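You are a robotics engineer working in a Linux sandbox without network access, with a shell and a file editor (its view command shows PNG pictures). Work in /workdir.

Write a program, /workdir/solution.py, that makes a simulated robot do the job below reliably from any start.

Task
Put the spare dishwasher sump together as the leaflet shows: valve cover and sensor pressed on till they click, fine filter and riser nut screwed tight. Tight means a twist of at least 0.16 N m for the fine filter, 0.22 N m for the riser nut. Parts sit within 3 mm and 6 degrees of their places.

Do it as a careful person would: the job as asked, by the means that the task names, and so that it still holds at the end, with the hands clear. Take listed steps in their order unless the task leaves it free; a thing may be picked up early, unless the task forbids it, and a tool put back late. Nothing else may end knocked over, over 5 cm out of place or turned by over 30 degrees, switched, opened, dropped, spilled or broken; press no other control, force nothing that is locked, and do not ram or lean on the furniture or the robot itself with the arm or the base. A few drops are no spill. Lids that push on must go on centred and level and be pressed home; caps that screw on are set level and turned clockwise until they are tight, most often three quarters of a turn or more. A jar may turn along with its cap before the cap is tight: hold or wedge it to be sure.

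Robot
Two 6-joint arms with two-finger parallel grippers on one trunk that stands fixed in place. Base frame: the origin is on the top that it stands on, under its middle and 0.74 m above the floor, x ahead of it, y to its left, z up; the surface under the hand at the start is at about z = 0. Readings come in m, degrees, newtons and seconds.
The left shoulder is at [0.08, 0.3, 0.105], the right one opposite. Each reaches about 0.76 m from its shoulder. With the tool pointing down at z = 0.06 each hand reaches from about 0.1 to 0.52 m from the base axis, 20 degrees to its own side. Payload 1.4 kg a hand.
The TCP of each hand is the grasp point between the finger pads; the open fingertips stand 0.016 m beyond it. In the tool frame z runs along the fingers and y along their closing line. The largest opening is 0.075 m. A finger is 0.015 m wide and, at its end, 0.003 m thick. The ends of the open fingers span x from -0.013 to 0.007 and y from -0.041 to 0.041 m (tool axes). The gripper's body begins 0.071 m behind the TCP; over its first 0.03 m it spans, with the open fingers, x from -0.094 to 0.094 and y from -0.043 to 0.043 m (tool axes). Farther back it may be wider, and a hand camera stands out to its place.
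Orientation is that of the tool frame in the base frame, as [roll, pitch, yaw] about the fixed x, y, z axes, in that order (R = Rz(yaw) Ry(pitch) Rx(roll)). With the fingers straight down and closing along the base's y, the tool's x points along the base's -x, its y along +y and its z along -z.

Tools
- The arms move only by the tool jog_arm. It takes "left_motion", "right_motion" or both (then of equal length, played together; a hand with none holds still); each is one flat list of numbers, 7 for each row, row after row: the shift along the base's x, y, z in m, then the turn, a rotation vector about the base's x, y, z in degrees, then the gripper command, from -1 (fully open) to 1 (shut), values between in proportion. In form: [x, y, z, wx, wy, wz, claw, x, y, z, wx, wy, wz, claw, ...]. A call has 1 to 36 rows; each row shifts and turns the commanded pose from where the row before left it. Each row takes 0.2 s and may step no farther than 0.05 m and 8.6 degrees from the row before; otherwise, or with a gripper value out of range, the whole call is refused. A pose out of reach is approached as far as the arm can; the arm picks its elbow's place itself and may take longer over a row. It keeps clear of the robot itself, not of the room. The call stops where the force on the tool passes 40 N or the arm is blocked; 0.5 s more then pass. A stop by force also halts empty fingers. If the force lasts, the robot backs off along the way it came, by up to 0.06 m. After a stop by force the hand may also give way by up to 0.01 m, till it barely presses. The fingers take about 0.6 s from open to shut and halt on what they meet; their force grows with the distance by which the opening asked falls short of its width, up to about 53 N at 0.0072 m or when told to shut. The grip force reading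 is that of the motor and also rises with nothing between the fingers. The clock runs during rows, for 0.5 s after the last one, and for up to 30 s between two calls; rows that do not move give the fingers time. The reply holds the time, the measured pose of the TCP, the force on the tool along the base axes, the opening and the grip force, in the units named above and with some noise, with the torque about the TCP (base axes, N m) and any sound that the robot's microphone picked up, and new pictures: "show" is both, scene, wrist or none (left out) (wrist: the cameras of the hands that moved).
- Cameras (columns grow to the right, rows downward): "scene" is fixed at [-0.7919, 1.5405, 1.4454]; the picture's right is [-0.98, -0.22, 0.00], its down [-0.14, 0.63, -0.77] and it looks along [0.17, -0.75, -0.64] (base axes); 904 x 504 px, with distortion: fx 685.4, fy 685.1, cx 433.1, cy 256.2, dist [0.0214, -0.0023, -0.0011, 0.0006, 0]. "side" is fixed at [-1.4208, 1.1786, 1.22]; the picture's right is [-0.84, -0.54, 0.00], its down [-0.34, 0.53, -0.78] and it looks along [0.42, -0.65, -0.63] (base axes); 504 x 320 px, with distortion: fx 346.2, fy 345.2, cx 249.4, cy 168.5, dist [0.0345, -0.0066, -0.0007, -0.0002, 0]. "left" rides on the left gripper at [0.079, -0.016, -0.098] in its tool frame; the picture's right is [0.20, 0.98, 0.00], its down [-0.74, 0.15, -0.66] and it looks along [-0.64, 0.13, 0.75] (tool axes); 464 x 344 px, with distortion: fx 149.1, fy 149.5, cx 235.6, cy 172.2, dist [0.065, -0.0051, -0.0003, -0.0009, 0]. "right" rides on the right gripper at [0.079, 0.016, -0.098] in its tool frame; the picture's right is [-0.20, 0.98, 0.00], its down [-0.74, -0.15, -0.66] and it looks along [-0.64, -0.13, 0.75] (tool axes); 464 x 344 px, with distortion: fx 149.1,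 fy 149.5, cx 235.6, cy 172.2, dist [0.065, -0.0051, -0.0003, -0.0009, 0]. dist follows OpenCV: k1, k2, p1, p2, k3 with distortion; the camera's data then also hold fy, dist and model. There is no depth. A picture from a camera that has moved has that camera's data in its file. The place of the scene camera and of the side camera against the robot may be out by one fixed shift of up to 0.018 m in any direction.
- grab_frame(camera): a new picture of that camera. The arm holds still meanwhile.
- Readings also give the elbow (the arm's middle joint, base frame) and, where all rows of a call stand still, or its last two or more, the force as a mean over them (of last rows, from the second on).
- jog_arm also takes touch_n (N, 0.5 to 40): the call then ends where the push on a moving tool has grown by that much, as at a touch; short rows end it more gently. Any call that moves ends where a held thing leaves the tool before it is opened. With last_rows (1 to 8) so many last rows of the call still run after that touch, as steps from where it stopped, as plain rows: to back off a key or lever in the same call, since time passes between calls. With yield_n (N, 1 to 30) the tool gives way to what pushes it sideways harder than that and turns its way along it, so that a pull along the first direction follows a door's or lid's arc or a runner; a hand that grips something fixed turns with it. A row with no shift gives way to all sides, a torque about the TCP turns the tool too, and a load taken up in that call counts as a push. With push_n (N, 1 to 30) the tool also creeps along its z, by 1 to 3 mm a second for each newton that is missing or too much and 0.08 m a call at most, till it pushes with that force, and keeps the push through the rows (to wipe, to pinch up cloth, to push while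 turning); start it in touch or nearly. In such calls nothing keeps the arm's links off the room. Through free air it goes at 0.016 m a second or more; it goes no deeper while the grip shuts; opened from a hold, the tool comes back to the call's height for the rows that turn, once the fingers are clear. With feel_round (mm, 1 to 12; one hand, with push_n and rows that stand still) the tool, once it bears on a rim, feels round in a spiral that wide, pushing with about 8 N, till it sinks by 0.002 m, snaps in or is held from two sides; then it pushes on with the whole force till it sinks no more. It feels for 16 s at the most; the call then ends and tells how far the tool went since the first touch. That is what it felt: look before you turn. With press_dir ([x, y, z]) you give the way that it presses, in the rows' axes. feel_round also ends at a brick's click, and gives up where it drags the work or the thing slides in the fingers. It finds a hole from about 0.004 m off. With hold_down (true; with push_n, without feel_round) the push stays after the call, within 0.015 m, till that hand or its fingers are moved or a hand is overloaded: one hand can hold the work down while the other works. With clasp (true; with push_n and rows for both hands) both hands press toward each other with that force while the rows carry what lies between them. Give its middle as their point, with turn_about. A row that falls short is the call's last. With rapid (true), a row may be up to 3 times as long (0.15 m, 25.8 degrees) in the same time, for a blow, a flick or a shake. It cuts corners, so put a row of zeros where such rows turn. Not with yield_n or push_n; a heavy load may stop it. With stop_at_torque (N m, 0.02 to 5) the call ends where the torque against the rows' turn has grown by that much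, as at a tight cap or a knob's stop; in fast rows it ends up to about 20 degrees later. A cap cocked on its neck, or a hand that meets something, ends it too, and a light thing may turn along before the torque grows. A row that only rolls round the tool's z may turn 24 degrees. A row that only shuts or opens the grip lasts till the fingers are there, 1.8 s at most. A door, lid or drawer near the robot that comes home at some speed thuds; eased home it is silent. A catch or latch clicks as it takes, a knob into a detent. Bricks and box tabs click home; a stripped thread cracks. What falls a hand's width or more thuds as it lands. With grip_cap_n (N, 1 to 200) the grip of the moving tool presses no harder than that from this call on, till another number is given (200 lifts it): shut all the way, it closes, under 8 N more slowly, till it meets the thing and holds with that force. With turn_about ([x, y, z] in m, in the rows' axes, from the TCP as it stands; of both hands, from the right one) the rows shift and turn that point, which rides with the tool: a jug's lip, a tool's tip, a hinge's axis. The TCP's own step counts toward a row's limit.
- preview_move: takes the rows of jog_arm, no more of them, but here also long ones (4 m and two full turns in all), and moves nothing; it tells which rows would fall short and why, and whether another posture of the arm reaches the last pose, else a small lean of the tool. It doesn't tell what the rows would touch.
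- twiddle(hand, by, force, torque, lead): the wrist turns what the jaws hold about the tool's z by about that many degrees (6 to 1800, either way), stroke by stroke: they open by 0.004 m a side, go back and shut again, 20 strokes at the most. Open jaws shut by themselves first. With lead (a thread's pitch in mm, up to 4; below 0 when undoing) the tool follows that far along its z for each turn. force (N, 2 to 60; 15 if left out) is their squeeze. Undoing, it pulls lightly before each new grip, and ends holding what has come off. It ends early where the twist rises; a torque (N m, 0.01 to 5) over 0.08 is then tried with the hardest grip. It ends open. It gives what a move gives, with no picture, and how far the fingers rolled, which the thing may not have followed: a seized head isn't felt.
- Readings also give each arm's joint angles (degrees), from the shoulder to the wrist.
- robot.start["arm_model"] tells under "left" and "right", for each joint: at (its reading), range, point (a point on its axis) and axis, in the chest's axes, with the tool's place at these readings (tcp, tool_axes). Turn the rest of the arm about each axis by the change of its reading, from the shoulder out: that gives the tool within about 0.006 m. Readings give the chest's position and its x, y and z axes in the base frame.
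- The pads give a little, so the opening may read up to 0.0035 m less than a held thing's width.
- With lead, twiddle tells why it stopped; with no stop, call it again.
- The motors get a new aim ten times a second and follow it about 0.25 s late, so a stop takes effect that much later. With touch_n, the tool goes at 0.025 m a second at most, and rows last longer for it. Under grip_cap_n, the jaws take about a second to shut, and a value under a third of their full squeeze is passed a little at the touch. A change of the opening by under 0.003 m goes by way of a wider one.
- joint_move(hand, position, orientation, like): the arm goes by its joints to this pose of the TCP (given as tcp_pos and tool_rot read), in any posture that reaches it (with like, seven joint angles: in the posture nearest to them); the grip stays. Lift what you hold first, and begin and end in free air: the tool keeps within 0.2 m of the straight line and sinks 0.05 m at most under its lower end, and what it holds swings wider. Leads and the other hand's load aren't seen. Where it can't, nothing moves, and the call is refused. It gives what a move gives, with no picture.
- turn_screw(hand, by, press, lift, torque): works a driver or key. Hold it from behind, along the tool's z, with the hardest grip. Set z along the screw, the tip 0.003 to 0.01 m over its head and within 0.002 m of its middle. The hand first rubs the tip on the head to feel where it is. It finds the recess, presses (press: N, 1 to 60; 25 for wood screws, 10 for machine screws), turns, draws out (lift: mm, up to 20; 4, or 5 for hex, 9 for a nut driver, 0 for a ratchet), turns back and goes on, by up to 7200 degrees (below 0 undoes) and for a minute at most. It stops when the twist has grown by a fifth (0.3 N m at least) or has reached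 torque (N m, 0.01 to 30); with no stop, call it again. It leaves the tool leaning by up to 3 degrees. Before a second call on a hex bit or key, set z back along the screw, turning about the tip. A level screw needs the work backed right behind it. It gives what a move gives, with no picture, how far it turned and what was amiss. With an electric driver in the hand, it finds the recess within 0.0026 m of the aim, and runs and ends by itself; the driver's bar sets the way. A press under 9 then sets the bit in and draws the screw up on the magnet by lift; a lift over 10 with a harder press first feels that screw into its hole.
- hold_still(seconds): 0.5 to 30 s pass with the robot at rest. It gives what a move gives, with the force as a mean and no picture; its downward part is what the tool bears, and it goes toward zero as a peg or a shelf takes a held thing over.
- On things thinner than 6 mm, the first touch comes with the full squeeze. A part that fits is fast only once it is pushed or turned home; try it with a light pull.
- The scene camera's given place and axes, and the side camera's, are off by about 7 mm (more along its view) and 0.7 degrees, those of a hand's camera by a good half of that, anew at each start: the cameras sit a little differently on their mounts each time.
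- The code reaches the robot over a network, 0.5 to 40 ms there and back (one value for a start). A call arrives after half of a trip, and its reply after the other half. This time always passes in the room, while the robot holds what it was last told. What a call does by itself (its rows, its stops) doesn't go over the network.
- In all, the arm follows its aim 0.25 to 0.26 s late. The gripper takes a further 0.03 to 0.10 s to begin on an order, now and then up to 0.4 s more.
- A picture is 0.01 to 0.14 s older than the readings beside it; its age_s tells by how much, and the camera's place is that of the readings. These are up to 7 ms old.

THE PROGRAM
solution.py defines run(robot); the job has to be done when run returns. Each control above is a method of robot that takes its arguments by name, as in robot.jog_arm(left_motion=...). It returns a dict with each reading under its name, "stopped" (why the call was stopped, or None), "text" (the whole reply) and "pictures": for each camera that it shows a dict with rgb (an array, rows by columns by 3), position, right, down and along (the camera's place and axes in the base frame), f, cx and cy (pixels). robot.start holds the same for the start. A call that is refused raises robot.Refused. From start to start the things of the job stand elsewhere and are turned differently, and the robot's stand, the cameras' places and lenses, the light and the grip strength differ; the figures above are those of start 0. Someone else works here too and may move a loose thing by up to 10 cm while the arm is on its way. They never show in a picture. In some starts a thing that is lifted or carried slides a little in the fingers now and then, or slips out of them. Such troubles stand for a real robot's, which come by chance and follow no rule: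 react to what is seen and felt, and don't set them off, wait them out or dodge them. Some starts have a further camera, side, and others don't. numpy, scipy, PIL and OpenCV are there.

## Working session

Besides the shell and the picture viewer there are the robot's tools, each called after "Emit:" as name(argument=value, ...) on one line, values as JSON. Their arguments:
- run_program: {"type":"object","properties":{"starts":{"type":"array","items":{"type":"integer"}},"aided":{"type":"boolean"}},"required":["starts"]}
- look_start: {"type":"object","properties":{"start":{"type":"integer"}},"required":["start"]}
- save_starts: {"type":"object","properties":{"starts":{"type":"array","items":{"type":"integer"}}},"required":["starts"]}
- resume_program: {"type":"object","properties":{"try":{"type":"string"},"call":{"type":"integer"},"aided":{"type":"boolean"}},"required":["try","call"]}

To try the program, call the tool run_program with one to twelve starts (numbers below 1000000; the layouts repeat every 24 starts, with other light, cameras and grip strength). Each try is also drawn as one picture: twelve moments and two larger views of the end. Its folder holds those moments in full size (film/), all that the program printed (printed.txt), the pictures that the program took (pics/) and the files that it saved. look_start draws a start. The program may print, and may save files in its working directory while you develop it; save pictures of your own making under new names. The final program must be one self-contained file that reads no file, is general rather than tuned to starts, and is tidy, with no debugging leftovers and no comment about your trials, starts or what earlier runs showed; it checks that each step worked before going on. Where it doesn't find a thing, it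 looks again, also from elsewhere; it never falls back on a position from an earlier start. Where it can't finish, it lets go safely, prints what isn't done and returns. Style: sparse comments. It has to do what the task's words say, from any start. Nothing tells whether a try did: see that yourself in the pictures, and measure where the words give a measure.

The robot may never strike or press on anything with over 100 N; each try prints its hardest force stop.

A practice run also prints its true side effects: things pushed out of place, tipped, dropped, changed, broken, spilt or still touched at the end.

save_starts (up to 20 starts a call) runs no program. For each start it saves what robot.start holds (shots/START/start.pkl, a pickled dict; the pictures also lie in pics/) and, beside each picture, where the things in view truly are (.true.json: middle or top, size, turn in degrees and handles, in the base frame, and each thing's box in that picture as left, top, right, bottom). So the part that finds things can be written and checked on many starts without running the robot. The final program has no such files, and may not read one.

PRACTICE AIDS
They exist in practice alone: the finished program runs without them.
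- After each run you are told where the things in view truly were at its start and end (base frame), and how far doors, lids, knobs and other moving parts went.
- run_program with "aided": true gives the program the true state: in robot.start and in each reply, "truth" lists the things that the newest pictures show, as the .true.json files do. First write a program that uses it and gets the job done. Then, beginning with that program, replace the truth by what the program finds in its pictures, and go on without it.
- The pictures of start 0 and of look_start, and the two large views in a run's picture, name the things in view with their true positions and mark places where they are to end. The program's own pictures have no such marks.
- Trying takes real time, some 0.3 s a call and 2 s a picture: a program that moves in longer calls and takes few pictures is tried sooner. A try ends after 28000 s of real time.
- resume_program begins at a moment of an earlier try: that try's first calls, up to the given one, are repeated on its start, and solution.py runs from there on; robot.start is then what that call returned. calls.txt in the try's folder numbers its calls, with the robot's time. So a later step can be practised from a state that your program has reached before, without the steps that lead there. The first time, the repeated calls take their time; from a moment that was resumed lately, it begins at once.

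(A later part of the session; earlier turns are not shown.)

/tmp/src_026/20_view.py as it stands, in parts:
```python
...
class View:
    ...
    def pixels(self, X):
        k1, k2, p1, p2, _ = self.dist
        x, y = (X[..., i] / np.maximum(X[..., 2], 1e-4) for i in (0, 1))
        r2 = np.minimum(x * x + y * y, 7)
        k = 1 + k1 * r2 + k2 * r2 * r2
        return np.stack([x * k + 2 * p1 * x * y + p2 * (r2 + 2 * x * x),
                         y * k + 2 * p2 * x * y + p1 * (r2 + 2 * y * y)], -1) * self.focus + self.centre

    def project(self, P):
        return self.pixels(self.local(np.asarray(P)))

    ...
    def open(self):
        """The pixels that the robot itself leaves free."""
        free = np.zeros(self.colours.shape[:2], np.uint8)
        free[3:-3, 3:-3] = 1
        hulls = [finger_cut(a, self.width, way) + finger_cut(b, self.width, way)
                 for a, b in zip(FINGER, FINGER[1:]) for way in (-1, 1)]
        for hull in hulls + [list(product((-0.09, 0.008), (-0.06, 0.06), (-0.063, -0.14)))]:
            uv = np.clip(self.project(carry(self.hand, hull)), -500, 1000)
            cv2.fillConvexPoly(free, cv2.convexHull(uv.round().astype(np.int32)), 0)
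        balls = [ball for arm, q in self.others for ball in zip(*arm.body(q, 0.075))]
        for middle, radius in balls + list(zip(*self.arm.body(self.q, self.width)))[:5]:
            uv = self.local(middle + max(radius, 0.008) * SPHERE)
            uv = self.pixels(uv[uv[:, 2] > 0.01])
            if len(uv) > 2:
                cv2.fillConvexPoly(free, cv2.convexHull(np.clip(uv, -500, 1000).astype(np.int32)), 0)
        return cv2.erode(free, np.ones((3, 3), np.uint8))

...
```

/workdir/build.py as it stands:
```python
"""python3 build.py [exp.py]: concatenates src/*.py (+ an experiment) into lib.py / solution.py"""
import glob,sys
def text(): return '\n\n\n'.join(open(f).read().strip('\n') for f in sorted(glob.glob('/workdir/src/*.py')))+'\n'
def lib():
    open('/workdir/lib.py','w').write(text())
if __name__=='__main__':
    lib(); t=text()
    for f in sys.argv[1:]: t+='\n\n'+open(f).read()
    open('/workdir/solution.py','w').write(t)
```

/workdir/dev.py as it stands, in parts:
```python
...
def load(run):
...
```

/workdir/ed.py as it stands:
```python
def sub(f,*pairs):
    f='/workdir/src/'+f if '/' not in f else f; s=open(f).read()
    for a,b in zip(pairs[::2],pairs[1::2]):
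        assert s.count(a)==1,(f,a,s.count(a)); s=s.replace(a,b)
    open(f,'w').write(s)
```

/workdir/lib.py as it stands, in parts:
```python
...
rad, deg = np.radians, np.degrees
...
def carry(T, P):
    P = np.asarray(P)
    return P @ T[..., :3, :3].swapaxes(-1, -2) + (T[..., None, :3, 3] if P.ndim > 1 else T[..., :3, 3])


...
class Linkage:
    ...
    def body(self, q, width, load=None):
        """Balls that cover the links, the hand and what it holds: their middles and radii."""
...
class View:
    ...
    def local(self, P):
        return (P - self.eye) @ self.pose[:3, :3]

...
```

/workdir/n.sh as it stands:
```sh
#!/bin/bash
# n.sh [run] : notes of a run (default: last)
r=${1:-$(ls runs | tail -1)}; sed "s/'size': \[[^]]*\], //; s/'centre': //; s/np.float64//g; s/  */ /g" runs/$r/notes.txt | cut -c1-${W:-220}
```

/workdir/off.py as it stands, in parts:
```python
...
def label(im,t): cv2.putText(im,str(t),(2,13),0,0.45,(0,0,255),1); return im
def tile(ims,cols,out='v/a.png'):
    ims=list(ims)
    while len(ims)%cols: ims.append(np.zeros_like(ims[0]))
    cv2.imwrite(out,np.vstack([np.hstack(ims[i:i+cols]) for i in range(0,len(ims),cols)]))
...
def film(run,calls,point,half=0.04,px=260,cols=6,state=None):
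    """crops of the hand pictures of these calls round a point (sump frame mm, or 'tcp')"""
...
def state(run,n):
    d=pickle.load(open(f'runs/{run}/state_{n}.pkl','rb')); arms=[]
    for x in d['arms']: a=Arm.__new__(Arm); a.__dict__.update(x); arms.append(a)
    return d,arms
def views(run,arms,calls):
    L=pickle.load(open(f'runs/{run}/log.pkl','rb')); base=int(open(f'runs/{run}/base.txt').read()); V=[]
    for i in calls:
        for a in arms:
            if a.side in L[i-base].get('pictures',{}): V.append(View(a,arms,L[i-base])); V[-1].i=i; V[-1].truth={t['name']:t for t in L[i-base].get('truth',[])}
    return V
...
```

Emit:
run_program(starts=[50,52,54,55,57,62], aided=true)

```text
start 50: the program ran to its end; ended at 688 s after 295 calls; force stops 0; side effects: none; picture: runs/027_start50/film.png
truly, at the start (base frame, m): spare sump unit middle [0.295, 0.152, 0.041], turned -95.0 degrees; valve ball middle [0.442, -0.138, 0.008], turned 137.0 degrees; riser seal middle [0.195, 0.398, 0.016], turned -90.0 degrees; sieve plate middle [0.32, 0.49, 0.025], turned -146.0 degrees; coarse strainer middle [0.351, -0.259, 0.025], turned -27.0 degrees; valve cover middle [0.151, -0.032, 0.008], turned -59.0 degrees; water sensor middle [0.243, -0.035, 0.014], turned 90.0 degrees; fine filter middle [0.363, -0.027, 0.038], turned -90.0 degrees; riser nut middle [0.101, -0.131, 0.009], turned -39.0 degrees; red tea towel middle [0.348, -0.327, 0.024], its own corners [[0.224, -0.326, 0.001], [0.316, -0.374, 0.001], [0.489, -0.275, 0.001], [0.394, -0.366, 0.005]], 18% lying open; blue parts tray middle [0.273, 0.398, 0.008], turned -90.0 degrees; beige parts tray middle [0.301, -0.079, 0.007], turned -90.0 degrees; sump leaflet middle [0.586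, 0.156, 0.133], turned -90.0 degrees; green glass cloth middle [0.303, 0.647, 0.022], its own corners [[0.358, 0.699, 0.007], [0.318, 0.6, 0.001], [0.367, 0.617, 0.032], [0.238, 0.773, 0.001]], 25% lying open; beige narrow tray middle [0.311, -0.184, -0.305], turned -90.0 degrees
truly, at the end (base frame, m): spare sump unit middle [0.295, 0.152, 0.041], turned -95.0 degrees; valve ball middle [0.442, -0.138, 0.008], turned 137.0 degrees; riser seal middle [0.32, 0.086, 0.061], turned -56.0 degrees; sieve plate middle [0.32, 0.49, 0.025], turned -146.0 degrees; coarse strainer middle [0.351, -0.259, 0.025], turned -27.0 degrees; valve cover middle [0.151, -0.032, 0.008], turned -59.0 degrees; water sensor middle [0.243, -0.035, 0.014], turned 90.0 degrees; fine filter middle [0.363, -0.027, 0.038], turned -90.0 degrees; riser nut middle [0.101, -0.131, 0.009], turned -39.0 degrees; blue parts tray middle [0.273, 0.398, 0.008], turned -90.0 degrees; red tea towel middle [0.348, -0.327, 0.024], its own corners [[0.224, -0.326, 0.001], [0.316, -0.374, 0.001], [0.489, -0.275, 0.001], [0.394, -0.366, 0.005]], 18% lying open; beige parts tray middle [0.301, -0.079, 0.007], turned -90.0 degrees; sump leaflet middle [0.586, 0.156, 0.133], turned -90.0 degrees; green glass cloth middle [0.303, 0.647, 0.022], its own corners [[0.358, 0.699, 0.007], [0.318, 0.6, 0.001], [0.367, 0.617, 0.032], [0.238, 0.773, 0.001]], 25% lying open
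riser seal: it is not at its place
riser seal: the riser seal is nowhere to be seen
riser seal: the riser seal is nowhere to be seen
riser seal: the riser seal is nowhere to be seen
riser seal: the riser seal is nowhere to be seen
riser seal: the riser seal is nowhere to be seen
Stopped: the riser seal could not be fitted
Not done: riser seal, valve ball, water sensor, valve cover, sieve plate, riser nut, fine filter, coarse strainer

start 52: the program ran to its end; ended at 670 s after 344 calls; force stops 0; side effects: none; picture: runs/027_start52/film.png
truly, at the start (base frame, m): spare sump unit middle [0.287, 0.192, 0.041], turned -87.0 degrees; riser seal middle [0.194, 0.434, 0.016], turned -82.0 degrees; sieve plate middle [0.383, 0.496, 0.024], turned -140.0 degrees; coarse strainer middle [0.397, -0.183, 0.025], turned -150.0 degrees; valve cover middle [0.108, 0.0, 0.008], turned -134.0 degrees; fine filter middle [0.273, -0.096, 0.038], turned -131.0 degrees; riser nut middle [0.404, -0.045, 0.009], turned 154.0 degrees; red tea towel middle [0.315, -0.288, 0.021], its own corners [[0.189, -0.292, 0.001], [0.281, -0.338, 0.001], [0.454, -0.237, 0.001], [0.345, -0.334, 0.023]], 19% lying open; sump leaflet middle [0.55, 0.191, 0.133], turned -90.0 degrees; blue parts tray middle [0.271, 0.446, 0.008], turned -82.0 degrees; beige parts tray middle [0.266, -0.044, 0.007], turned -90.0 degrees; green glass cloth middle [0.268, 0.682, 0.022], its own corners [[0.322, 0.734, 0.007], [0.283, 0.636, 0.001], [0.331, 0.653, 0.032], [0.203, 0.808, 0.001]], 25% lying open; drain pump motor middle [0.325, 0.191, -0.271], turned -90.0 degrees; spares tray middle [0.325, 0.351, -0.306], turned -90.0 degrees; beige narrow tray middle [0.275, -0.149,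 -0.305], turned -90.0 degrees; spray disc middle [0.205, -0.149, -0.302], turned -90.0 degrees
truly, at the end (base frame, m): spare sump unit middle [0.287, 0.192, 0.041], turned -87.0 degrees; valve ball middle [0.242, 0.177, 0.048], turned -40.0 degrees; riser seal middle [0.292, 0.144, 0.057], turned 153.0 degrees; sieve plate middle [0.383, 0.496, 0.024], turned -140.0 degrees; coarse strainer middle [0.397, -0.183, 0.025], turned -150.0 degrees; valve cover middle [0.108, 0.0, 0.008], turned -134.0 degrees; fine filter middle [0.276, -0.095, 0.038], turned -132.0 degrees; riser nut middle [0.404, -0.045, 0.009], turned 154.0 degrees; red tea towel middle [0.315, -0.288, 0.021], its own corners [[0.189, -0.292, 0.001], [0.281, -0.338, 0.001], [0.454, -0.237, 0.001], [0.345, -0.334, 0.023]], 19% lying open; blue parts tray middle [0.271, 0.446, 0.008], turned -82.0 degrees; beige parts tray middle [0.27, -0.042, 0.007], turned -91.0 degrees; green glass cloth middle [0.268, 0.682, 0.022], its own corners [[0.322, 0.734, 0.007], [0.283, 0.636, 0.001], [0.331, 0.653, 0.032], [0.203, 0.808, 0.001]], 25% lying open; sump leaflet middle [0.55, 0.191, 0.133], turned -90.0 degrees
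water sensor: it has slipped in the fingers
water sensor: it has slipped in the fingers
water sensor: it has slipped in the fingers
water sensor: it has slipped in the fingers
water sensor: it has slipped in the fingers
water sensor: it has slipped in the fingers
Stopped: the water sensor could not be fitted
Not done: water sensor, valve cover, sieve plate, riser nut, fine filter, coarse strainer

start 54: the program ran to its end; ended at 214 s after 94 calls; force stops 0; side effects: smp seal is still touched; picture: runs/027_start54/film.png
truly, at the start (base frame, m): spare sump unit middle [0.295, -0.202, 0.041], turned -87.0 degrees; valve ball middle [0.096, -0.554, 0.008], turned 93.0 degrees; riser seal middle [0.223, 0.037, 0.016], turned -90.0 degrees; sieve plate middle [0.169, 0.111, 0.021], turned 63.0 degrees; coarse strainer middle [0.313, -0.582, 0.025], turned 27.0 degrees; valve cover middle [0.389, -0.615, 0.008], turned -107.0 degrees; water sensor middle [0.332, -0.445, 0.014], turned -37.0 degrees; fine filter middle [0.363, -0.381, 0.038], turned -90.0 degrees; riser nut middle [0.142, -0.429, 0.009], turned 138.0 degrees; green glass cloth middle [0.303, 0.293, 0.022], its own corners [[0.358, 0.345, 0.007], [0.318, 0.247, 0.001], [0.367, 0.264, 0.032], [0.238, 0.419, 0.001]], 25% lying open; beige parts tray middle [0.301, -0.433, 0.007], turned -90.0 degrees; blue parts tray middle [0.301, 0.037, 0.008], turned -90.0 degrees; red tea towel middle [0.35, -0.677, 0.021], its own corners [[0.225, -0.681, 0.001], [0.316, -0.727, 0.001], [0.49, -0.626, 0.001], [0.38, -0.723, 0.023]], 19% lying open
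truly, at the end (base frame, m): spare sump unit middle [0.295, -0.202, 0.041], turned -87.0 degrees; riser seal middle [0.22, 0.345, 0.199], turned -54.0 degrees; sieve plate middle [0.128, 0.132, 0.01], turned 82.0 degrees; coarse strainer middle [0.313, -0.582, 0.025], turned 27.0 degrees; valve cover middle [0.389, -0.615, 0.008], turned -107.0 degrees; water sensor middle [0.332, -0.445, 0.014], turned -37.0 degrees; fine filter middle [0.363, -0.381, 0.038], turned -90.0 degrees; green glass cloth middle [0.303, 0.293, 0.022], its own corners [[0.358, 0.345, 0.007], [0.318, 0.247, 0.001], [0.367, 0.264, 0.032], [0.238, 0.419, 0.001]], 25% lying open; beige parts tray middle [0.301, -0.433, 0.007], turned -90.0 degrees; blue parts tray middle [0.291, 0.047, 0.009], turned -91.0 degrees; sump leaflet middle [0.586, -0.198, 0.133], turned -90.0 degrees; red tea towel middle [0.35, -0.677, 0.021], its own corners [[0.225, -0.681, 0.001], [0.316, -0.727, 0.001], [0.49, -0.626, 0.001], [0.38, -0.723, 0.023]], 19% lying open
riser seal: there is no room to set the riser seal down
riser seal: there is no room to set the riser seal down
riser seal: there is no room to set the riser seal down
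riser seal: there is no room to set the riser seal down
riser seal: there is no room to set the riser seal down
riser seal: there is no room to set the riser seal down
Stopped: there is no room to set the riser seal down
Not done: riser seal, valve ball, water sensor, valve cover, sieve plate, riser nut, fine filter, coarse strainer

start 55: the program ran to its end; ended at 743 s after 433 calls; force stops 0; side effects: none; picture: runs/027_start55/film.png
truly, at the start (base frame, m): spare sump unit middle [0.321, 0.152, 0.041], turned -87.0 degrees; riser seal middle [0.223, 0.39, 0.016], turned -90.0 degrees; sieve plate middle [0.301, 0.476, 0.025], turned -139.0 degrees; coarse strainer middle [0.394, -0.257, 0.025], turned 163.0 degrees; valve cover middle [0.429, -0.18, 0.008], turned 110.0 degrees; water sensor middle [0.171, 0.05, 0.01], turned 62.0 degrees; fine filter middle [0.296, -0.098, 0.038], turned -27.0 degrees; riser nut middle [0.293, -0.239, 0.009], turned -28.0 degrees; red tea towel middle [0.349, -0.324, 0.021], its own corners [[0.224, -0.327, 0.001], [0.316, -0.373, 0.001], [0.489, -0.273, 0.001], [0.376, -0.37, 0.022]], 19% lying open; blue parts tray middle [0.301, 0.39, 0.008], turned -90.0 degrees; beige parts tray middle [0.301, -0.079, 0.007], turned -90.0 degrees; sump leaflet middle [0.586, 0.156, 0.133], turned -90.0 degrees; linen box middle [0.311, 0.156, -0.137], turned 0.0 degrees; green glass cloth middle [0.303, 0.647, 0.022], its own corners [[0.358, 0.699, 0.007], [0.318, 0.6, 0.001], [0.367, 0.617, 0.032], [0.238, 0.773, 0.001]], 25% lying open; drain pump motor middle [0.361, 0.156, -0.271], turned -90.0 degrees; spares tray middle [0.361, 0.316, -0.306], turned -90.0 degrees
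truly, at the end (base frame, m): spare sump unit middle [0.321, 0.152, 0.041], turned -87.0 degrees; sieve plate middle [0.303, 0.151, 0.072], turned -87.0 degrees; coarse strainer middle [0.301, 0.194, 0.077], turned 94.0 degrees; fine filter middle [0.301, 0.193, 0.048], turned 35.0 degrees; riser nut middle [0.325, 0.104, 0.073], turned 91.0 degrees; blue parts tray middle [0.301, 0.39, 0.008], turned -90.0 degrees; red tea towel middle [0.349, -0.323, 0.021], its own corners [[0.224, -0.327, 0.001], [0.316, -0.373, 0.001], [0.49, -0.273, 0.001], [0.376, -0.37, 0.024]], 19% lying open; green glass cloth middle [0.303, 0.647, 0.022], its own corners [[0.358, 0.699, 0.006], [0.318, 0.6, 0.001], [0.367, 0.617, 0.032], [0.238, 0.773, 0.001]], 25% lying open; beige parts tray middle [0.301, -0.079, 0.007], turned -90.0 degrees; linen box middle [0.311, 0.156, -0.137], turned 0.0 degrees
The sump is assembled.

start 57: the program ran to its end; ended at 869 s after 451 calls; force stops 0; side effects: none; picture: runs/027_start57/film.png
truly, at the start (base frame, m): spare sump unit middle [0.352, 0.191, 0.041], turned -90.0 degrees; valve ball middle [0.2, 0.089, 0.008], turned -28.0 degrees; riser seal middle [0.259, 0.426, 0.016], turned -90.0 degrees; sieve plate middle [0.305, 0.5, 0.026], turned -40.0 degrees; coarse strainer middle [0.344, -0.097, 0.029], turned 139.0 degrees; valve cover middle [0.382, -0.024, 0.012], turned 175.0 degrees; water sensor middle [0.182, -0.042, 0.01], turned 100.0 degrees; fine filter middle [0.338, -0.228, 0.034], turned -94.0 degrees; riser nut middle [0.165, -0.126, 0.009], turned 30.0 degrees; red tea towel middle [0.387, -0.291, 0.023], its own corners [[0.265, -0.292, 0.001], [0.341, -0.338, 0.001], [0.504, -0.224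, 0.001], [0.426, -0.343, 0.012]], 18% lying open; blue parts tray middle [0.337, 0.426, 0.008], turned -90.0 degrees; beige parts tray middle [0.337, -0.044, 0.007], turned -90.0 degrees; sump leaflet middle [0.621, 0.191, 0.133], turned -90.0 degrees; green glass cloth middle [0.339, 0.682, 0.022], its own corners [[0.393, 0.734, 0.007], [0.354, 0.636, 0.001], [0.402, 0.653, 0.032], [0.273, 0.808, 0.001]], 25% lying open
truly, at the end (base frame, m): spare sump unit middle [0.351, 0.191, 0.041], turned -90.0 degrees; riser seal middle [0.354, 0.143, 0.057], turned 140.0 degrees; sieve plate middle [0.333, 0.19, 0.072], turned -90.0 degrees; coarse strainer middle [0.334, 0.233, 0.077], turned 90.0 degrees; fine filter middle [0.334, 0.233, 0.048], turned 49.0 degrees; riser nut middle [0.354, 0.143, 0.073], turned -123.0 degrees; blue parts tray middle [0.336, 0.426, 0.008], turned -90.0 degrees; red tea towel middle [0.387, -0.291, 0.023], its own corners [[0.265, -0.292, 0.001], [0.341, -0.338, 0.001], [0.504, -0.224, 0.001], [0.426, -0.343, 0.012]], 18% lying open; green glass cloth middle [0.339, 0.682, 0.022], its own corners [[0.393, 0.734, 0.007], [0.354, 0.636, 0.001], [0.402, 0.653, 0.032], [0.273, 0.808, 0.001]], 25% lying open; beige parts tray middle [0.336, -0.043, 0.007], turned -90.0 degrees
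water sensor: the fingers came down on something
The sump is assembled.

start 62: the program ran to its end; ended at 758 s after 408 calls; force stops 0; side effects: none; picture: runs/027_start62/film.png
truly, at the start (base frame, m): spare sump unit middle [0.323, 0.159, 0.041], turned -95.0 degrees; valve ball middle [0.421, -0.111, 0.008], turned 7.0 degrees; riser seal middle [0.2, 0.375, 0.016], turned -78.0 degrees; sieve plate middle [0.363, 0.466, 0.025], turned -151.0 degrees; coarse strainer middle [0.109, 0.006, 0.025], turned -92.0 degrees; valve cover middle [0.436, -0.206, 0.008], turned 169.0 degrees; water sensor middle [0.442, -0.032, 0.008], turned 88.0 degrees; fine filter middle [0.165, -0.106, 0.034], turned -57.0 degrees; riser nut middle [0.305, -0.251, 0.009], turned -63.0 degrees; red tea towel middle [0.35, -0.323, 0.021], its own corners [[0.224, -0.327, 0.001], [0.316, -0.373, 0.001], [0.482, -0.266, 0.001], [0.378, -0.37, 0.025]], 19% lying open; blue parts tray middle [0.277, 0.392, 0.008], turned -78.0 degrees; beige parts tray middle [0.301, -0.079, 0.007], turned -90.0 degrees; sump leaflet middle [0.604, 0.172, 0.133], turned -93.0 degrees; green glass cloth middle [0.303, 0.647, 0.022], its own corners [[0.358, 0.699, 0.007], [0.318, 0.6, 0.001], [0.367, 0.617, 0.032], [0.238, 0.773, 0.001]], 25% lying open
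truly, at the end (base frame, m): spare sump unit middle [0.323, 0.159, 0.041], turned -95.0 degrees; sieve plate middle [0.306, 0.16, 0.072], turned -95.0 degrees; coarse strainer middle [0.31, 0.202, 0.077], turned -95.0 degrees; fine filter middle [0.309, 0.202, 0.048], turned -19.0 degrees; riser nut middle [0.321, 0.111, 0.073], turned -68.0 degrees; blue parts tray middle [0.277, 0.392, 0.008], turned -78.0 degrees; red tea towel middle [0.35, -0.323, 0.021], its own corners [[0.224, -0.327, 0.001], [0.316, -0.373, 0.001], [0.482, -0.266, 0.001], [0.378, -0.37, 0.025]], 19% lying open; green glass cloth middle [0.303, 0.647, 0.022], its own corners [[0.358, 0.699, 0.007], [0.318, 0.6, 0.001], [0.367, 0.617, 0.032], [0.238, 0.773, 0.001]], 25% lying open; beige parts tray middle [0.3, -0.079, 0.007], turned -90.0 degrees
The sump is assembled.
```

```bash
cd /workdir; grep -a END runs/027_*/notes.txt; W=200 ./n.sh 027_start50 | grep -v " spot " | head -40; echo; W=200 ./n.sh 027_start54 | grep -v " spot " | head -40
```

```text
runs/027_start50/notes.txt:295 END 754 69
runs/027_start52/notes.txt:344 END 792 82
runs/027_start54/notes.txt:94 END 298 56
runs/027_start55/notes.txt:433 END 1030 56
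runs/027_start57/notes.txt:451 END 1122 81
runs/027_start62/notes.txt:408 END 1036 68
51 KEEP
53 hover riser seal 0.75 [ 0. -0.1 0.1 -0.1 -0.1 -0. ]
56 down [-1.2 -0.6 -2.5 -2.4 0.2 2.5]
58 grip 0.0067 19.4 [-0. 0.7 1.2 3.7 2.6 0.4]
60 inhand 0.84 [-0.4 1.4 -1.3 61. 57.8 -3.4] 0.0067 (array([ 6.9, 1. , -1.4]), 6)
62 inhand 0.86 [ 0.2 -0.4 -0.5 14.6 20.2 1.1] 0.0067 (array([ 7.2, 0.1, -0.6]), 20)
62 sump 0.87 [-0.4 0.3 -0.3 1.1 0.1 -1.5]
65 in [-1. 1. 3.1 8.4 -5.8 0.6] [-0.5 2.3 1.3]
66 draw [ 0.6 2. -1.5 9.4 2.5 4.2] [-2.8 2.2 3.8]
69 sump 0.85 [-0.3 1.1 -0.5 2.4 0.3 -0.5]
69 place riser seal 0 [-0. -0. 0.1 0.1 -0. -0. ] {[0.32, 0.086, 0.061], 'tilt': 134} 0
69 TROUBLE riser seal it is not at its place
69 KEEP
74 find_sump 0.93 [-1.6 0.4 0.5 0.5 -0.6 5.5]
82 find riser seal (array([ 394.5, -244.4, 36.6]), (0.0010985661801623755))
82 KEEP
82 extract -2.939 0.0446 90 [ 0. 30. 0.]
84 hover riser seal 0 [-1.2 0.3 -0. -0. -0. 0. ]
120 find riser seal None
120 TROUBLE riser seal the riser seal is nowhere to be seen
120 KEEP
126 find_sump 0.93 [-0.4 0.3 -0.7 3. 1.6 -1. ]
164 find riser seal None
164 TROUBLE riser seal the riser seal is nowhere to be seen
164 KEEP
170 find_sump 0.91 [-0. -0.1 0.5 -1.1 2.5 -1.1]
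207 find riser seal None
207 TROUBLE riser seal the riser seal is nowhere to be seen
207 KEEP
212 find_sump 0.84 [ 0.7 -0.4 0.2 -2.7 4.5 -2.5]
251 find riser seal None
251 TROUBLE riser seal the riser seal is nowhere to be seen
251 KEEP
257 find_sump 0.8 [-0.3 0.1 0.1 1. -1.1 1.5]
294 find riser seal None
294 TROUBLE riser seal the riser seal is nowhere to be seen
295 END 754 69

51 KEEP
53 hover riser seal 0 [0. 0. 0. 0. 0. 0.]
75 find riser seal (array([229.4, 36.6, 7.9]), (0.01046585902149922))
75 KEEP
75 extract 0.8117 0.04431 -30 [0. 0. 0.]
78 hover riser seal 0.52 [ 3.3 -3.2 0.2 -0. -0.2 -0. ]
84 down [-0.3 0.5 -4.9 7.7 5.2 -0.7]
86 grip 0.0295 15.1 [ 0.4 0.1 2.4 0.7 -0.8 -2.5]
87 TROUBLE riser seal there is no room to set the riser seal down
87 KEEP
88 TROUBLE riser seal there is no room to set the riser seal down
88 KEEP
89 TROUBLE riser seal there is no room to set the riser seal down
89 KEEP
90 TROUBLE riser seal there is no room to set the riser seal down
90 KEEP
91 TROUBLE riser seal there is no room to set the riser seal down
91 KEEP
92 TROUBLE riser seal there is no room to set the riser seal down
94 END 298 56
```

```bash
cd /workdir && W=200 ./n.sh 027_start52 | grep -v " spot " | sed -n 1,75p
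```

```text
48 KEEP
50 hover riser seal 0.84 [-0.1 0.1 -0. -0. -0. -0. ]
52 down [-1.5 -0.7 -0.4 -0.8 2.2 -1.3]
57 grip 0.0069 29.5 [ 0.1 0.9 -0. 3.1 -0.7 0.3]
59 inhand 0.96 [-0.4 0.7 -0.8 19.7 1.9 -2.1] 0.0069 (array([-9.9, 1.6, -1.7]), 2)
61 inhand 0.82 [ 0.6 -0.3 -0.2 9.5 36.6 2.5] 0.0066 (array([-8.2, 2.1, -1.4]), 20)
61 sump 0.94 [-0.5 -0.3 0.1 1.1 0.4 -1.9]
65 in [ -0.7 -0.3 5.2 -6.5 -11.3 -1. ] [-3.1 1.7 3.4]
66 draw [ 0.8 0.3 -3.2 13.5 9.2 4.2] [-2.4 0.5 5.5]
69 sump 0.93 [-0.2 -0.2 0. 1.2 0.8 -0. ]
69 place riser seal 0.95 [ -0.4 -0.4 21.5 -91.4 -185.8 0.9] {[0.291, 0.144, 0.079], 'tilt': 18} 0.94
69 KEEP
74 press [-0.5 -1. 2.5 -3.8 -3.9 -3.2] [-0.9 0.5 -0.1] 
76 sump 0.99 [ 0.2 -0. 0.1 -0.1 -0.3 0.1]
76 place riser seal 0.93 [-0.2 -0.4 3.3 18.2 -7.2 0. ] {[0.292, 0.144, 0.057], 'tilt': 0} 0.83
76 KEEP
78 hover valve ball 1 [ 1.6 -1.7 0. 0. 0. -0. ]
80 down [ 0.6 0.1 0.8 -0.6 0.8 0.8]
81 grip 0.0144 28.3 [ 0.5 -0.5 1.5 -0.7 1.2 6. ]
83 inhand 0.73 [-0.1 0.7 0.2 0.5 0.8 -0.7] 0.0144 (array([-10.4, 1.9, 0.4]), 4)
85 inhand 1 [-0.2 0.4 0.1 0.3 0.7 -0.3] 0.0144 (array([-11.3, 0.9, 0.9]), 4)
85 sump 0.93 [ 0.3 0. 0.2 -1.4 1.1 0.2]
90 in [ 0.6 -0. 1.5 -3.8 -8.9 -1.3] [ 0.9 -0.1 0.8]
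93 sump 0.94 [ 0.3 -0.7 0.2 -1.2 0.5 -1.1]
93 place valve ball 1 [ 0. -0.1 0.2 0.4 0.1 -0. ] {[0.242, 0.177, 0.048], 'tilt': 10} 0.69
93 KEEP
93 KEEP
93 extract 0.8908 0.03297 17.56 [0. 0. 0.]
95 hover water sensor 0.65 [ 1.1 -0.6 -0.1 -0. 0. -7.2]
100 down [-1.3 1.9 -3.4 6.5 8.6 -3.8]
104 grip 0.0204 36.9 [ 0.7 0.2 0.4 0.3 -1.8 1.9]
108 setdown [ 0. -0.4 -0.3 2. -0.1 -0.6] water sensor {[0.253, 0.003, 0.012], 'tilt': 90}
117 find water sensor (array([259.5, 1.8, 12.1]), (87.17284937510826))
117 KEEP
120 hover water sensor 0.86 [ 1.6 -1.7 -0.1 0.1 -0. -4.5]
122 down [-0.4 0.7 -0.2 1.4 -3.5 -1.6]
125 grip 0.0147 37.9 [-0.4 0.2 -0.2 -3.5 2.3 4.3]
127 inhand 0.89 [ -0.6 0. 0.4 1. -21. 3.5] 0.0147 (array([-9.2, 3.8, 0.2]), 90)
130 setdown [ 0.3 -0.1 -0.7 1.8 -3.4 3.1] water sensor {[0.25, 0.003, 0.012], 'tilt': 92}
139 find water sensor (array([259.2, 0.1, 12.2]), (91.53914348609489))
139 KEEP
141 hover water sensor 0 [0. 0. 0. 0. 0. 0.]
147 find water sensor (array([259.1, 0. , 12. ]), (90.14031677064207))
147 KEEP
149 hover water sensor 0 [0. 0. 0. 0. 0. 0.]
153 down [-0.4 -1.5 -1.9 -6.7 -2.9 -1.9]
158 grip 0.0144 39 [ 0. -0.9 0.2 1.9 -3.4 2.3]
160 inhand 0 [ 0. 0. 0. -0. 0. -0.] 0.0144 (array([-9. , 3.1, 0. ]), 90)
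160 TROUBLE water sensor it has slipped in the fingers
160 KEEP
164 setdown [-0.1 -1.5 -0.5 4.3 -1.1 -2.3] water sensor {[0.251, 0.001, 0.012], 'tilt': 90}
172 find water sensor (array([258.9, -1. , 12.1]), (86.41030394599494))
177 find_sump 0.9 [-0.5 -0.4 0.3 2.4 0.6 -2.8]
177 KEEP
180 hover water sensor 0 [0. 0. 0. 0. 0. 0.]
186 down [ 0.3 0.6 -2.3 -3.4 1.9 -1.2]
188 grip 0.0147 37.6 [ 0.2 0.3 1.2 -4.1 -1.5 -2.9]
190 inhand 0 [ 0. 0. -0. -0. 0. 0.] 0.0147 (array([-7.4, 2.2, 0.1]), 90)
190 TROUBLE water sensor it has slipped in the fingers
190 KEEP
194 setdown [ 0.9 0.4 -0.5 0.4 3.5 1.6] water sensor {[0.253, 0.003, 0.012], 'tilt': 90}
231 find water sensor (array([261.2, -0.4, 12.2]), (91.10518434140361))
237 find_sump 0.88 [-0.2 -0.1 -0.6 -2.7 3.1 0.8]
237 KEEP
240 hover water sensor 0 [0. 0. 0. 0. 0. 0.]
243 down [ 0.5 1.4 -1.5 -1.2 -2. -3.4]
245 grip 0.0147 38.5 [-0.4 -1. -0.3 -2.8 3.8 -0.2]
247 inhand 0 [ 0. -0. -0. -0. 0. -0.] 0.0147 (array([-8.3, 2.3, -0. ]), 90)
247 TROUBLE water sensor it has slipped in the fingers
247 KEEP
251 setdown [-0.2 -0.7 0.1 1.5 -2.8 -3.2] water sensor {[0.252, 0.002, 0.012], 'tilt': 90}
259 find water sensor (array([260.4, -0.6, 12.5]), (93.90480223894468))
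264 find_sump 0.97 [ 0.1 0.1 0.1 1.9 -1.5 -0.2]
264 KEEP
267 hover water sensor 0 [0. 0. 0. 0. 0. 0.]
```

```bash
cd /workdir && cat > t33.py <<'E'
from off import *
# t33.py run "calls" half : crops round the TCP
run=sys.argv[1]; calls=eval(sys.argv[2]); half=float(sys.argv[3]) if len(sys.argv)>3 else 0.04
film(run,calls,eval(sys.argv[4]) if len(sys.argv)>4 else 'tcp',half,300,4)
E
python3 t33.py 027_start50 "[53,60,62,69,71,72,73,74,76,77,78,79,80,81,82]" 0.05 "(20,-48,70)"; cp v/a.png v/b.png; python3 t33.py 027_start52 "[95,120,127,141,149,160,180,190]" 0.06
```

```text
(no output)
```

View /workdir/v/b.png

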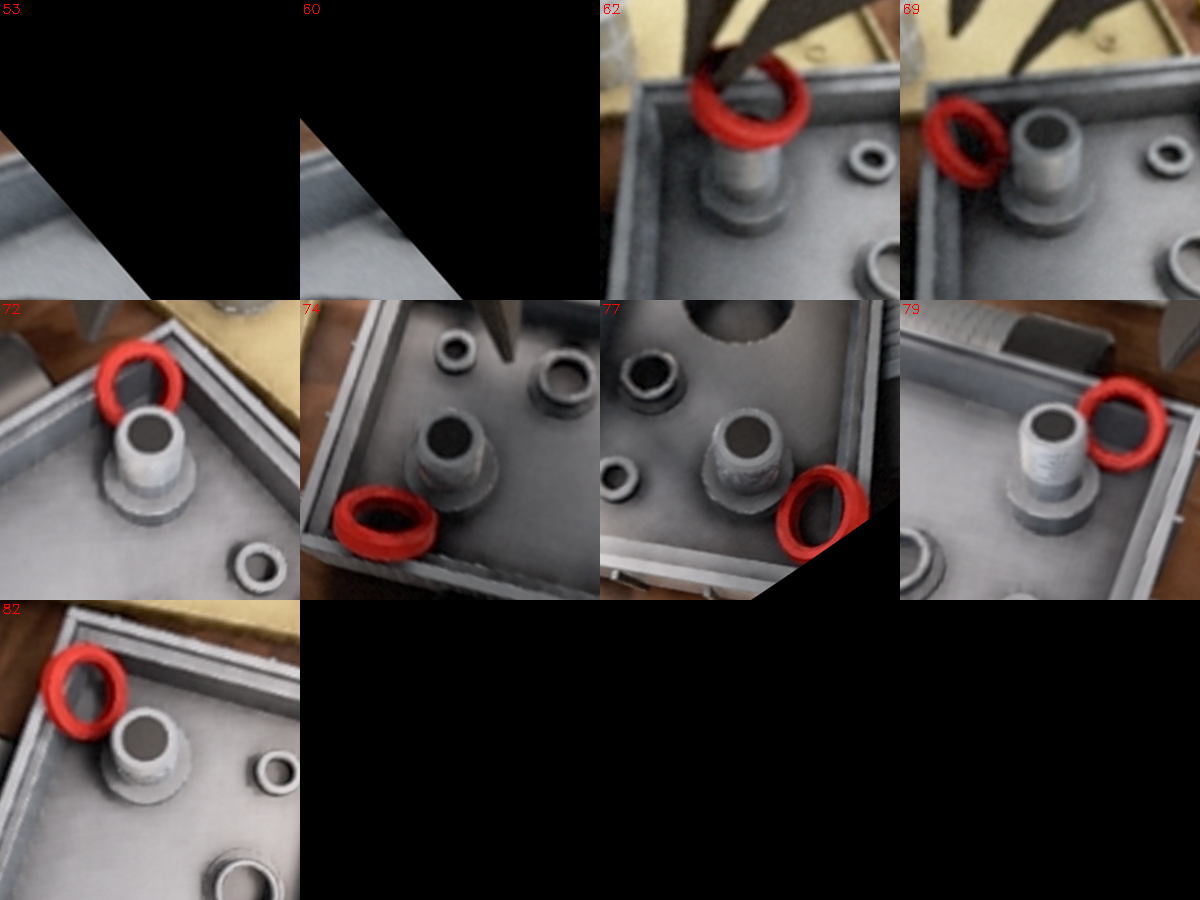

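View /workdir/v/a.png

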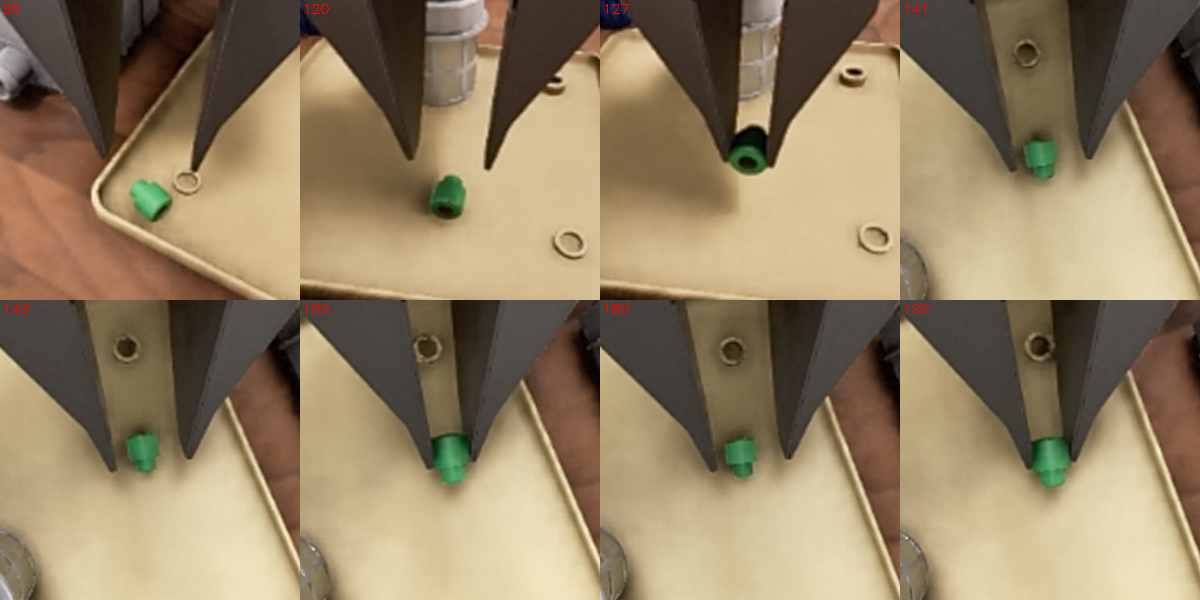

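```bash
cd /workdir && cat > t34.py <<'E'
from off import *
ims=[]
for run,st,c in (('027_start52',139,141),('027_start54',51,53),('027_start52',117,120)):
    d,arms=state(run,st)
    for v in views(run,arms,[c]):
        im=v.colours[...,::-1].copy(); im[v.open==0]*=[1,0.5,0.4]; ims.append(label(np.ascontiguousarray(im[::-1,::-1].clip(0,255).astype(np.uint8)),c))
        print(c,v.arm.side,deg(v.q).round(), [(1000*v.local(m)).round() for m in v.arm.body(v.q,v.width)[0][:5]])
tile(ims,3)
E
python3 t34.py
```

```text
141 right [ 80.  21. 107.  55. 122. -85.] [array([324.,  53.,  38.]), array([294.,  67., -19.]), array([264.,  82., -76.]), array([ 233.,   96., -133.]), array([ 203.,  111., -190.])]
53 right [55. 27. 84. 71. 86. 86.] [array([-359.,   99.,  150.]), array([-329.,  133.,  102.]), array([-299.,  167.,   55.]), array([-269.,  202.,    7.]), array([-238.,  236.,  -41.])]
120 left [ 56.  21.  94.  61.  85. -38.] [array([-153., -165., -123.]), array([-144., -104., -147.]), array([-136.,  -43., -170.]), array([-128.,   18., -193.]), array([-120.,   79., -217.])]
```

View /workdir/v/a.png

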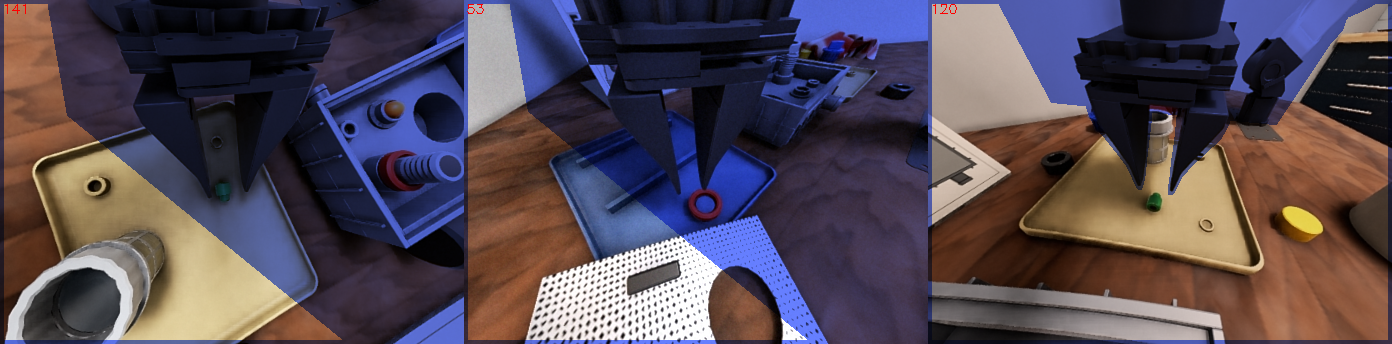

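```bash
cd /workdir && python3 - <<'E'
from ed import sub
sub('20_view.py','''        x, y = (X[..., i] / np.maximum(X[..., 2], 1e-4) for i in (0, 1))
        r2 = np.minimum(x * x + y * y, 7)
''','''        depth = np.maximum(X[..., 2], 0.38 * np.hypot(X[..., 0], X[..., 1]))
        x, y = X[..., 0] / depth, X[..., 1] / depth
        r2 = x * x + y * y
''','''            uv = np.clip(self.project(carry(self.hand, hull)), -500, 1000)
            cv2.fillConvexPoly(free, cv2.convexHull(uv.round().astype(np.int32)), 0)
''','''            cv2.fillConvexPoly(free, cv2.convexHull(self.project(carry(self.hand, hull)).round().astype(np.int32)), 0)
''','cv2.convexHull(np.clip(uv, -500, 1000).astype(np.int32))','cv2.convexHull(uv.astype(np.int32))')
E
python3 t34.py >/dev/null; for r in runs/02[4-7]_*; do [ -f $r/notes.txt ] && grep -a -A12 "hover riser seal" $r/notes.txt | grep -a " in \| draw \|place riser" | head -3 | sed "s/'size': \[[^]]*\], //; s/  */ /g; s/place riser seal//" | tr '\n' '|' | cut -c1-260 | sed "s#^#$(basename $r) #" ; done; python3 - <<'E'
import pickle
L=pickle.load(open('/workdir/runs/027_start54/log.pkl','rb'))
for i in range(84,95): print(i,L[i]['left_grip_width'],L[i]['left_grip_force'],L[i]['left_tcp_pos'],L[i]['right_grip_width'])
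E
```

```text
024_start25 66 in stopped in row 1 (left hand): the force on the too [-2. 1.1 5. -1.1 0.3 -0. ] [ 0.3 0.2 -0.5]|67 draw [0.1 1.3 2.2 4. 7.4 3. ] [-1.6 0.3 0.3]|70  0.9 [ -0.4 0.1 23.1 -196.5 -132.4 -1.1]|
024_start27 66 in stopped in row 1 (left hand): the force on the too [-1.7 1.7 6.7 -5. -6.8 7. ] [-0.8 1.2 -0.1]|67 draw [-0.2 1.4 2.3 7.1 1.7 4.6] [-0.5 0.5 0.4]|70  0.83 [ -0.4 1.1 3.5 -51.2 -9. -0.1]|
024_start28 64 in None [-1. 0.7 5.6 -4.6 -5.6 0.9] [-0.1 -0.7 3.8]|65 draw [-0.1 0.1 3.5 -4.1 -0.2 2.4] [-3.4 0.9 4.8]|68  0.86 [ -0.6 0.1 24.1 61. -342.7 48.9]|
024_start29 60 in None [-1. 0. 0.9 -4.5 -0.1 -1.6] [0.6 0.3 0.8]|61 draw [ 0.5 0.3 -3.6 11.3 6.8 -1.8] [-1.7 1.3 -0.1]|64  0.74 [-0.1 0.6 2.3 -9.2 1.6 0. ]|
025_start28 65 in [-1.6 0.8 5.4 -6.4 -4. -1.5] [-0.2 -0.3 0.9]|66 draw [-0.5 0.6 3.7 2.4 7.3 1.9] [-3.7 2.4 6.7]|69  0.79 [-0.4 0.5 1.5 -9.2 -1.6 -0. ] {'centre': [0.292, 0.144, 0.057], 'tilt': 0} 0.82|
025_start31 65 in [-1.4 1.2 0.2 -3.8 -1.4 2.2] [ 0.1 -0.6 0.9]|66 draw [ 0.4 1.3 -2. -0.8 1.1 3.5] [-3.6 0.8 0.3]|69  0.87 [ -0. 0.3 22.9 -59.4 -268.3 2.1] {'centre': [0.324, 0.104, 0.079], 'tilt': 18} 0.94|
025_start32 61 in [-1.2 0. 5.5 -6.9 -2.9 0.1] [-1.7 0.2 3.2]|62 draw [-1.1 0.4 4.3 -6.1 -1.4 1.8] [-3.5 1.3 5.4]|65  0.75 [ -0. 0.8 3.7 -26.5 2.1 0. ] {'centre': [0.319, 0.11, 0.057], 'tilt': 0} 0.79|
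025_start33 63 in [-1.5 -0.1 1.5 3.7 -4.5 -3. ] [0.3 0.2 1.2]|64 draw [ 0.5 1.2 -1. 3.4 1. 1.7] [-2.2 0.2 0.5]|67  0.97 [ 0.4 0.1 21.7 96.7 -179.3 2.6] {'centre': [0.353, 0.142, 0.078], 'tilt': 15} 0.91|
025_start34 66 in [-0.7 0.9 4.6 -2.3 1.3 2.4] [-2.6 3. 2.1]|67 draw [-0.6 1. 4.1 -2.3 1.4 0.7] [-1.6 1.9 5. ]|70  0.61 [ -0.1 0.6 3.4 -22.4 -11.8 0.2] {'centre': [0.308, -0.038, 0.057], 'tilt': 0} 0.78|
027_start50 65 in [-1. 1. 3.1 8.4 -5.8 0.6] [-0.5 2.3 1.3]|66 draw [ 0.6 2. -1.5 9.4 2.5 4.2] [-2.8 2.2 3.8]|69  0 [-0. -0. 0.1 0.1 -0. -0. ] {'centre': [0.32, 0.086, 0.061], 'tilt': 134} 0|
027_start52 65 in [ -0.7 -0.3 5.2 -6.5 -11.3 -1. ] [-3.1 1.7 3.4]|66 draw [ 0.8 0.3 -3.2 13.5 9.2 4.2] [-2.4 0.5 5.5]|69  0.95 [ -0.4 -0.4 21.5 -91.4 -185.8 0.9] {'centre': [0.291, 0.144, 0.079], 'tilt': 18} 0.94|
027_start55 65 in [-1.1 1.1 1.4 4.3 -6.2 0.3] [-0.3 1.4 0.8]|66 draw [ 0.1 1.8 -1.2 6.3 4.3 0.8] [-3.3 0.6 2.5]|69  0.82 [ 0. 0.7 24.9 7.3 -237.2 -3.2] {'centre': [0.325, 0.104, 0.079], 'tilt': 16} 0.94|
027_start57 66 in [-0.2 -0.1 5. -7.1 -4.8 -1.2] [-3.9 1.3 2.4]|67 draw [-0.3 0.3 4.2 -3.6 -5.8 5.7] [-2.9 1.2 5.1]|70  0.88 [ -0.1 0.4 24.4 195.9 -330.1 3.6] {'centre': [0.352, 0.142, 0.08], 'tilt': 24} 0.95|
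027_start62 60 in [-0.8 0.3 -0.2 -0.1 -3.6 0.5] [ 1. -0.8 1.2]|61 draw [ 0.3 0.8 -1.7 5.4 -0.5 2.1] [-2. 0.5 0. ]|64  1 [ -0.2 -0.2 22.4 -45.1 -262.9 -1.1] {'centre': [0.32, 0.111, 0.079], 'tilt': 19} 0.94|
84 0.044 0.1 [0.226, 0.0343, 0.0312] 0.018
85 0.044 0.1 [0.2249, 0.0348, 0.0254] 0.018
86 0.0295 15.1 [0.2252, 0.0346, 0.024] 0.018
87 0.0285 8.5 [0.2252, 0.0352, 0.0497] 0.018
88 0.0285 8.7 [0.2255, 0.0352, 0.0495] 0.018
89 0.0285 8.6 [0.2255, 0.0352, 0.0495] 0.018
90 0.0285 8.7 [0.2256, 0.0352, 0.0496] 0.018
91 0.0285 8.4 [0.2256, 0.0352, 0.0496] 0.018
92 0.0285 8.9 [0.2256, 0.0352, 0.0497] 0.018
93 0.0285 8.9 [0.2256, 0.0351, 0.0497] 0.018
94 0.0189 10.8 [0.2199, 0.3439, 0.2094] 0.018
```

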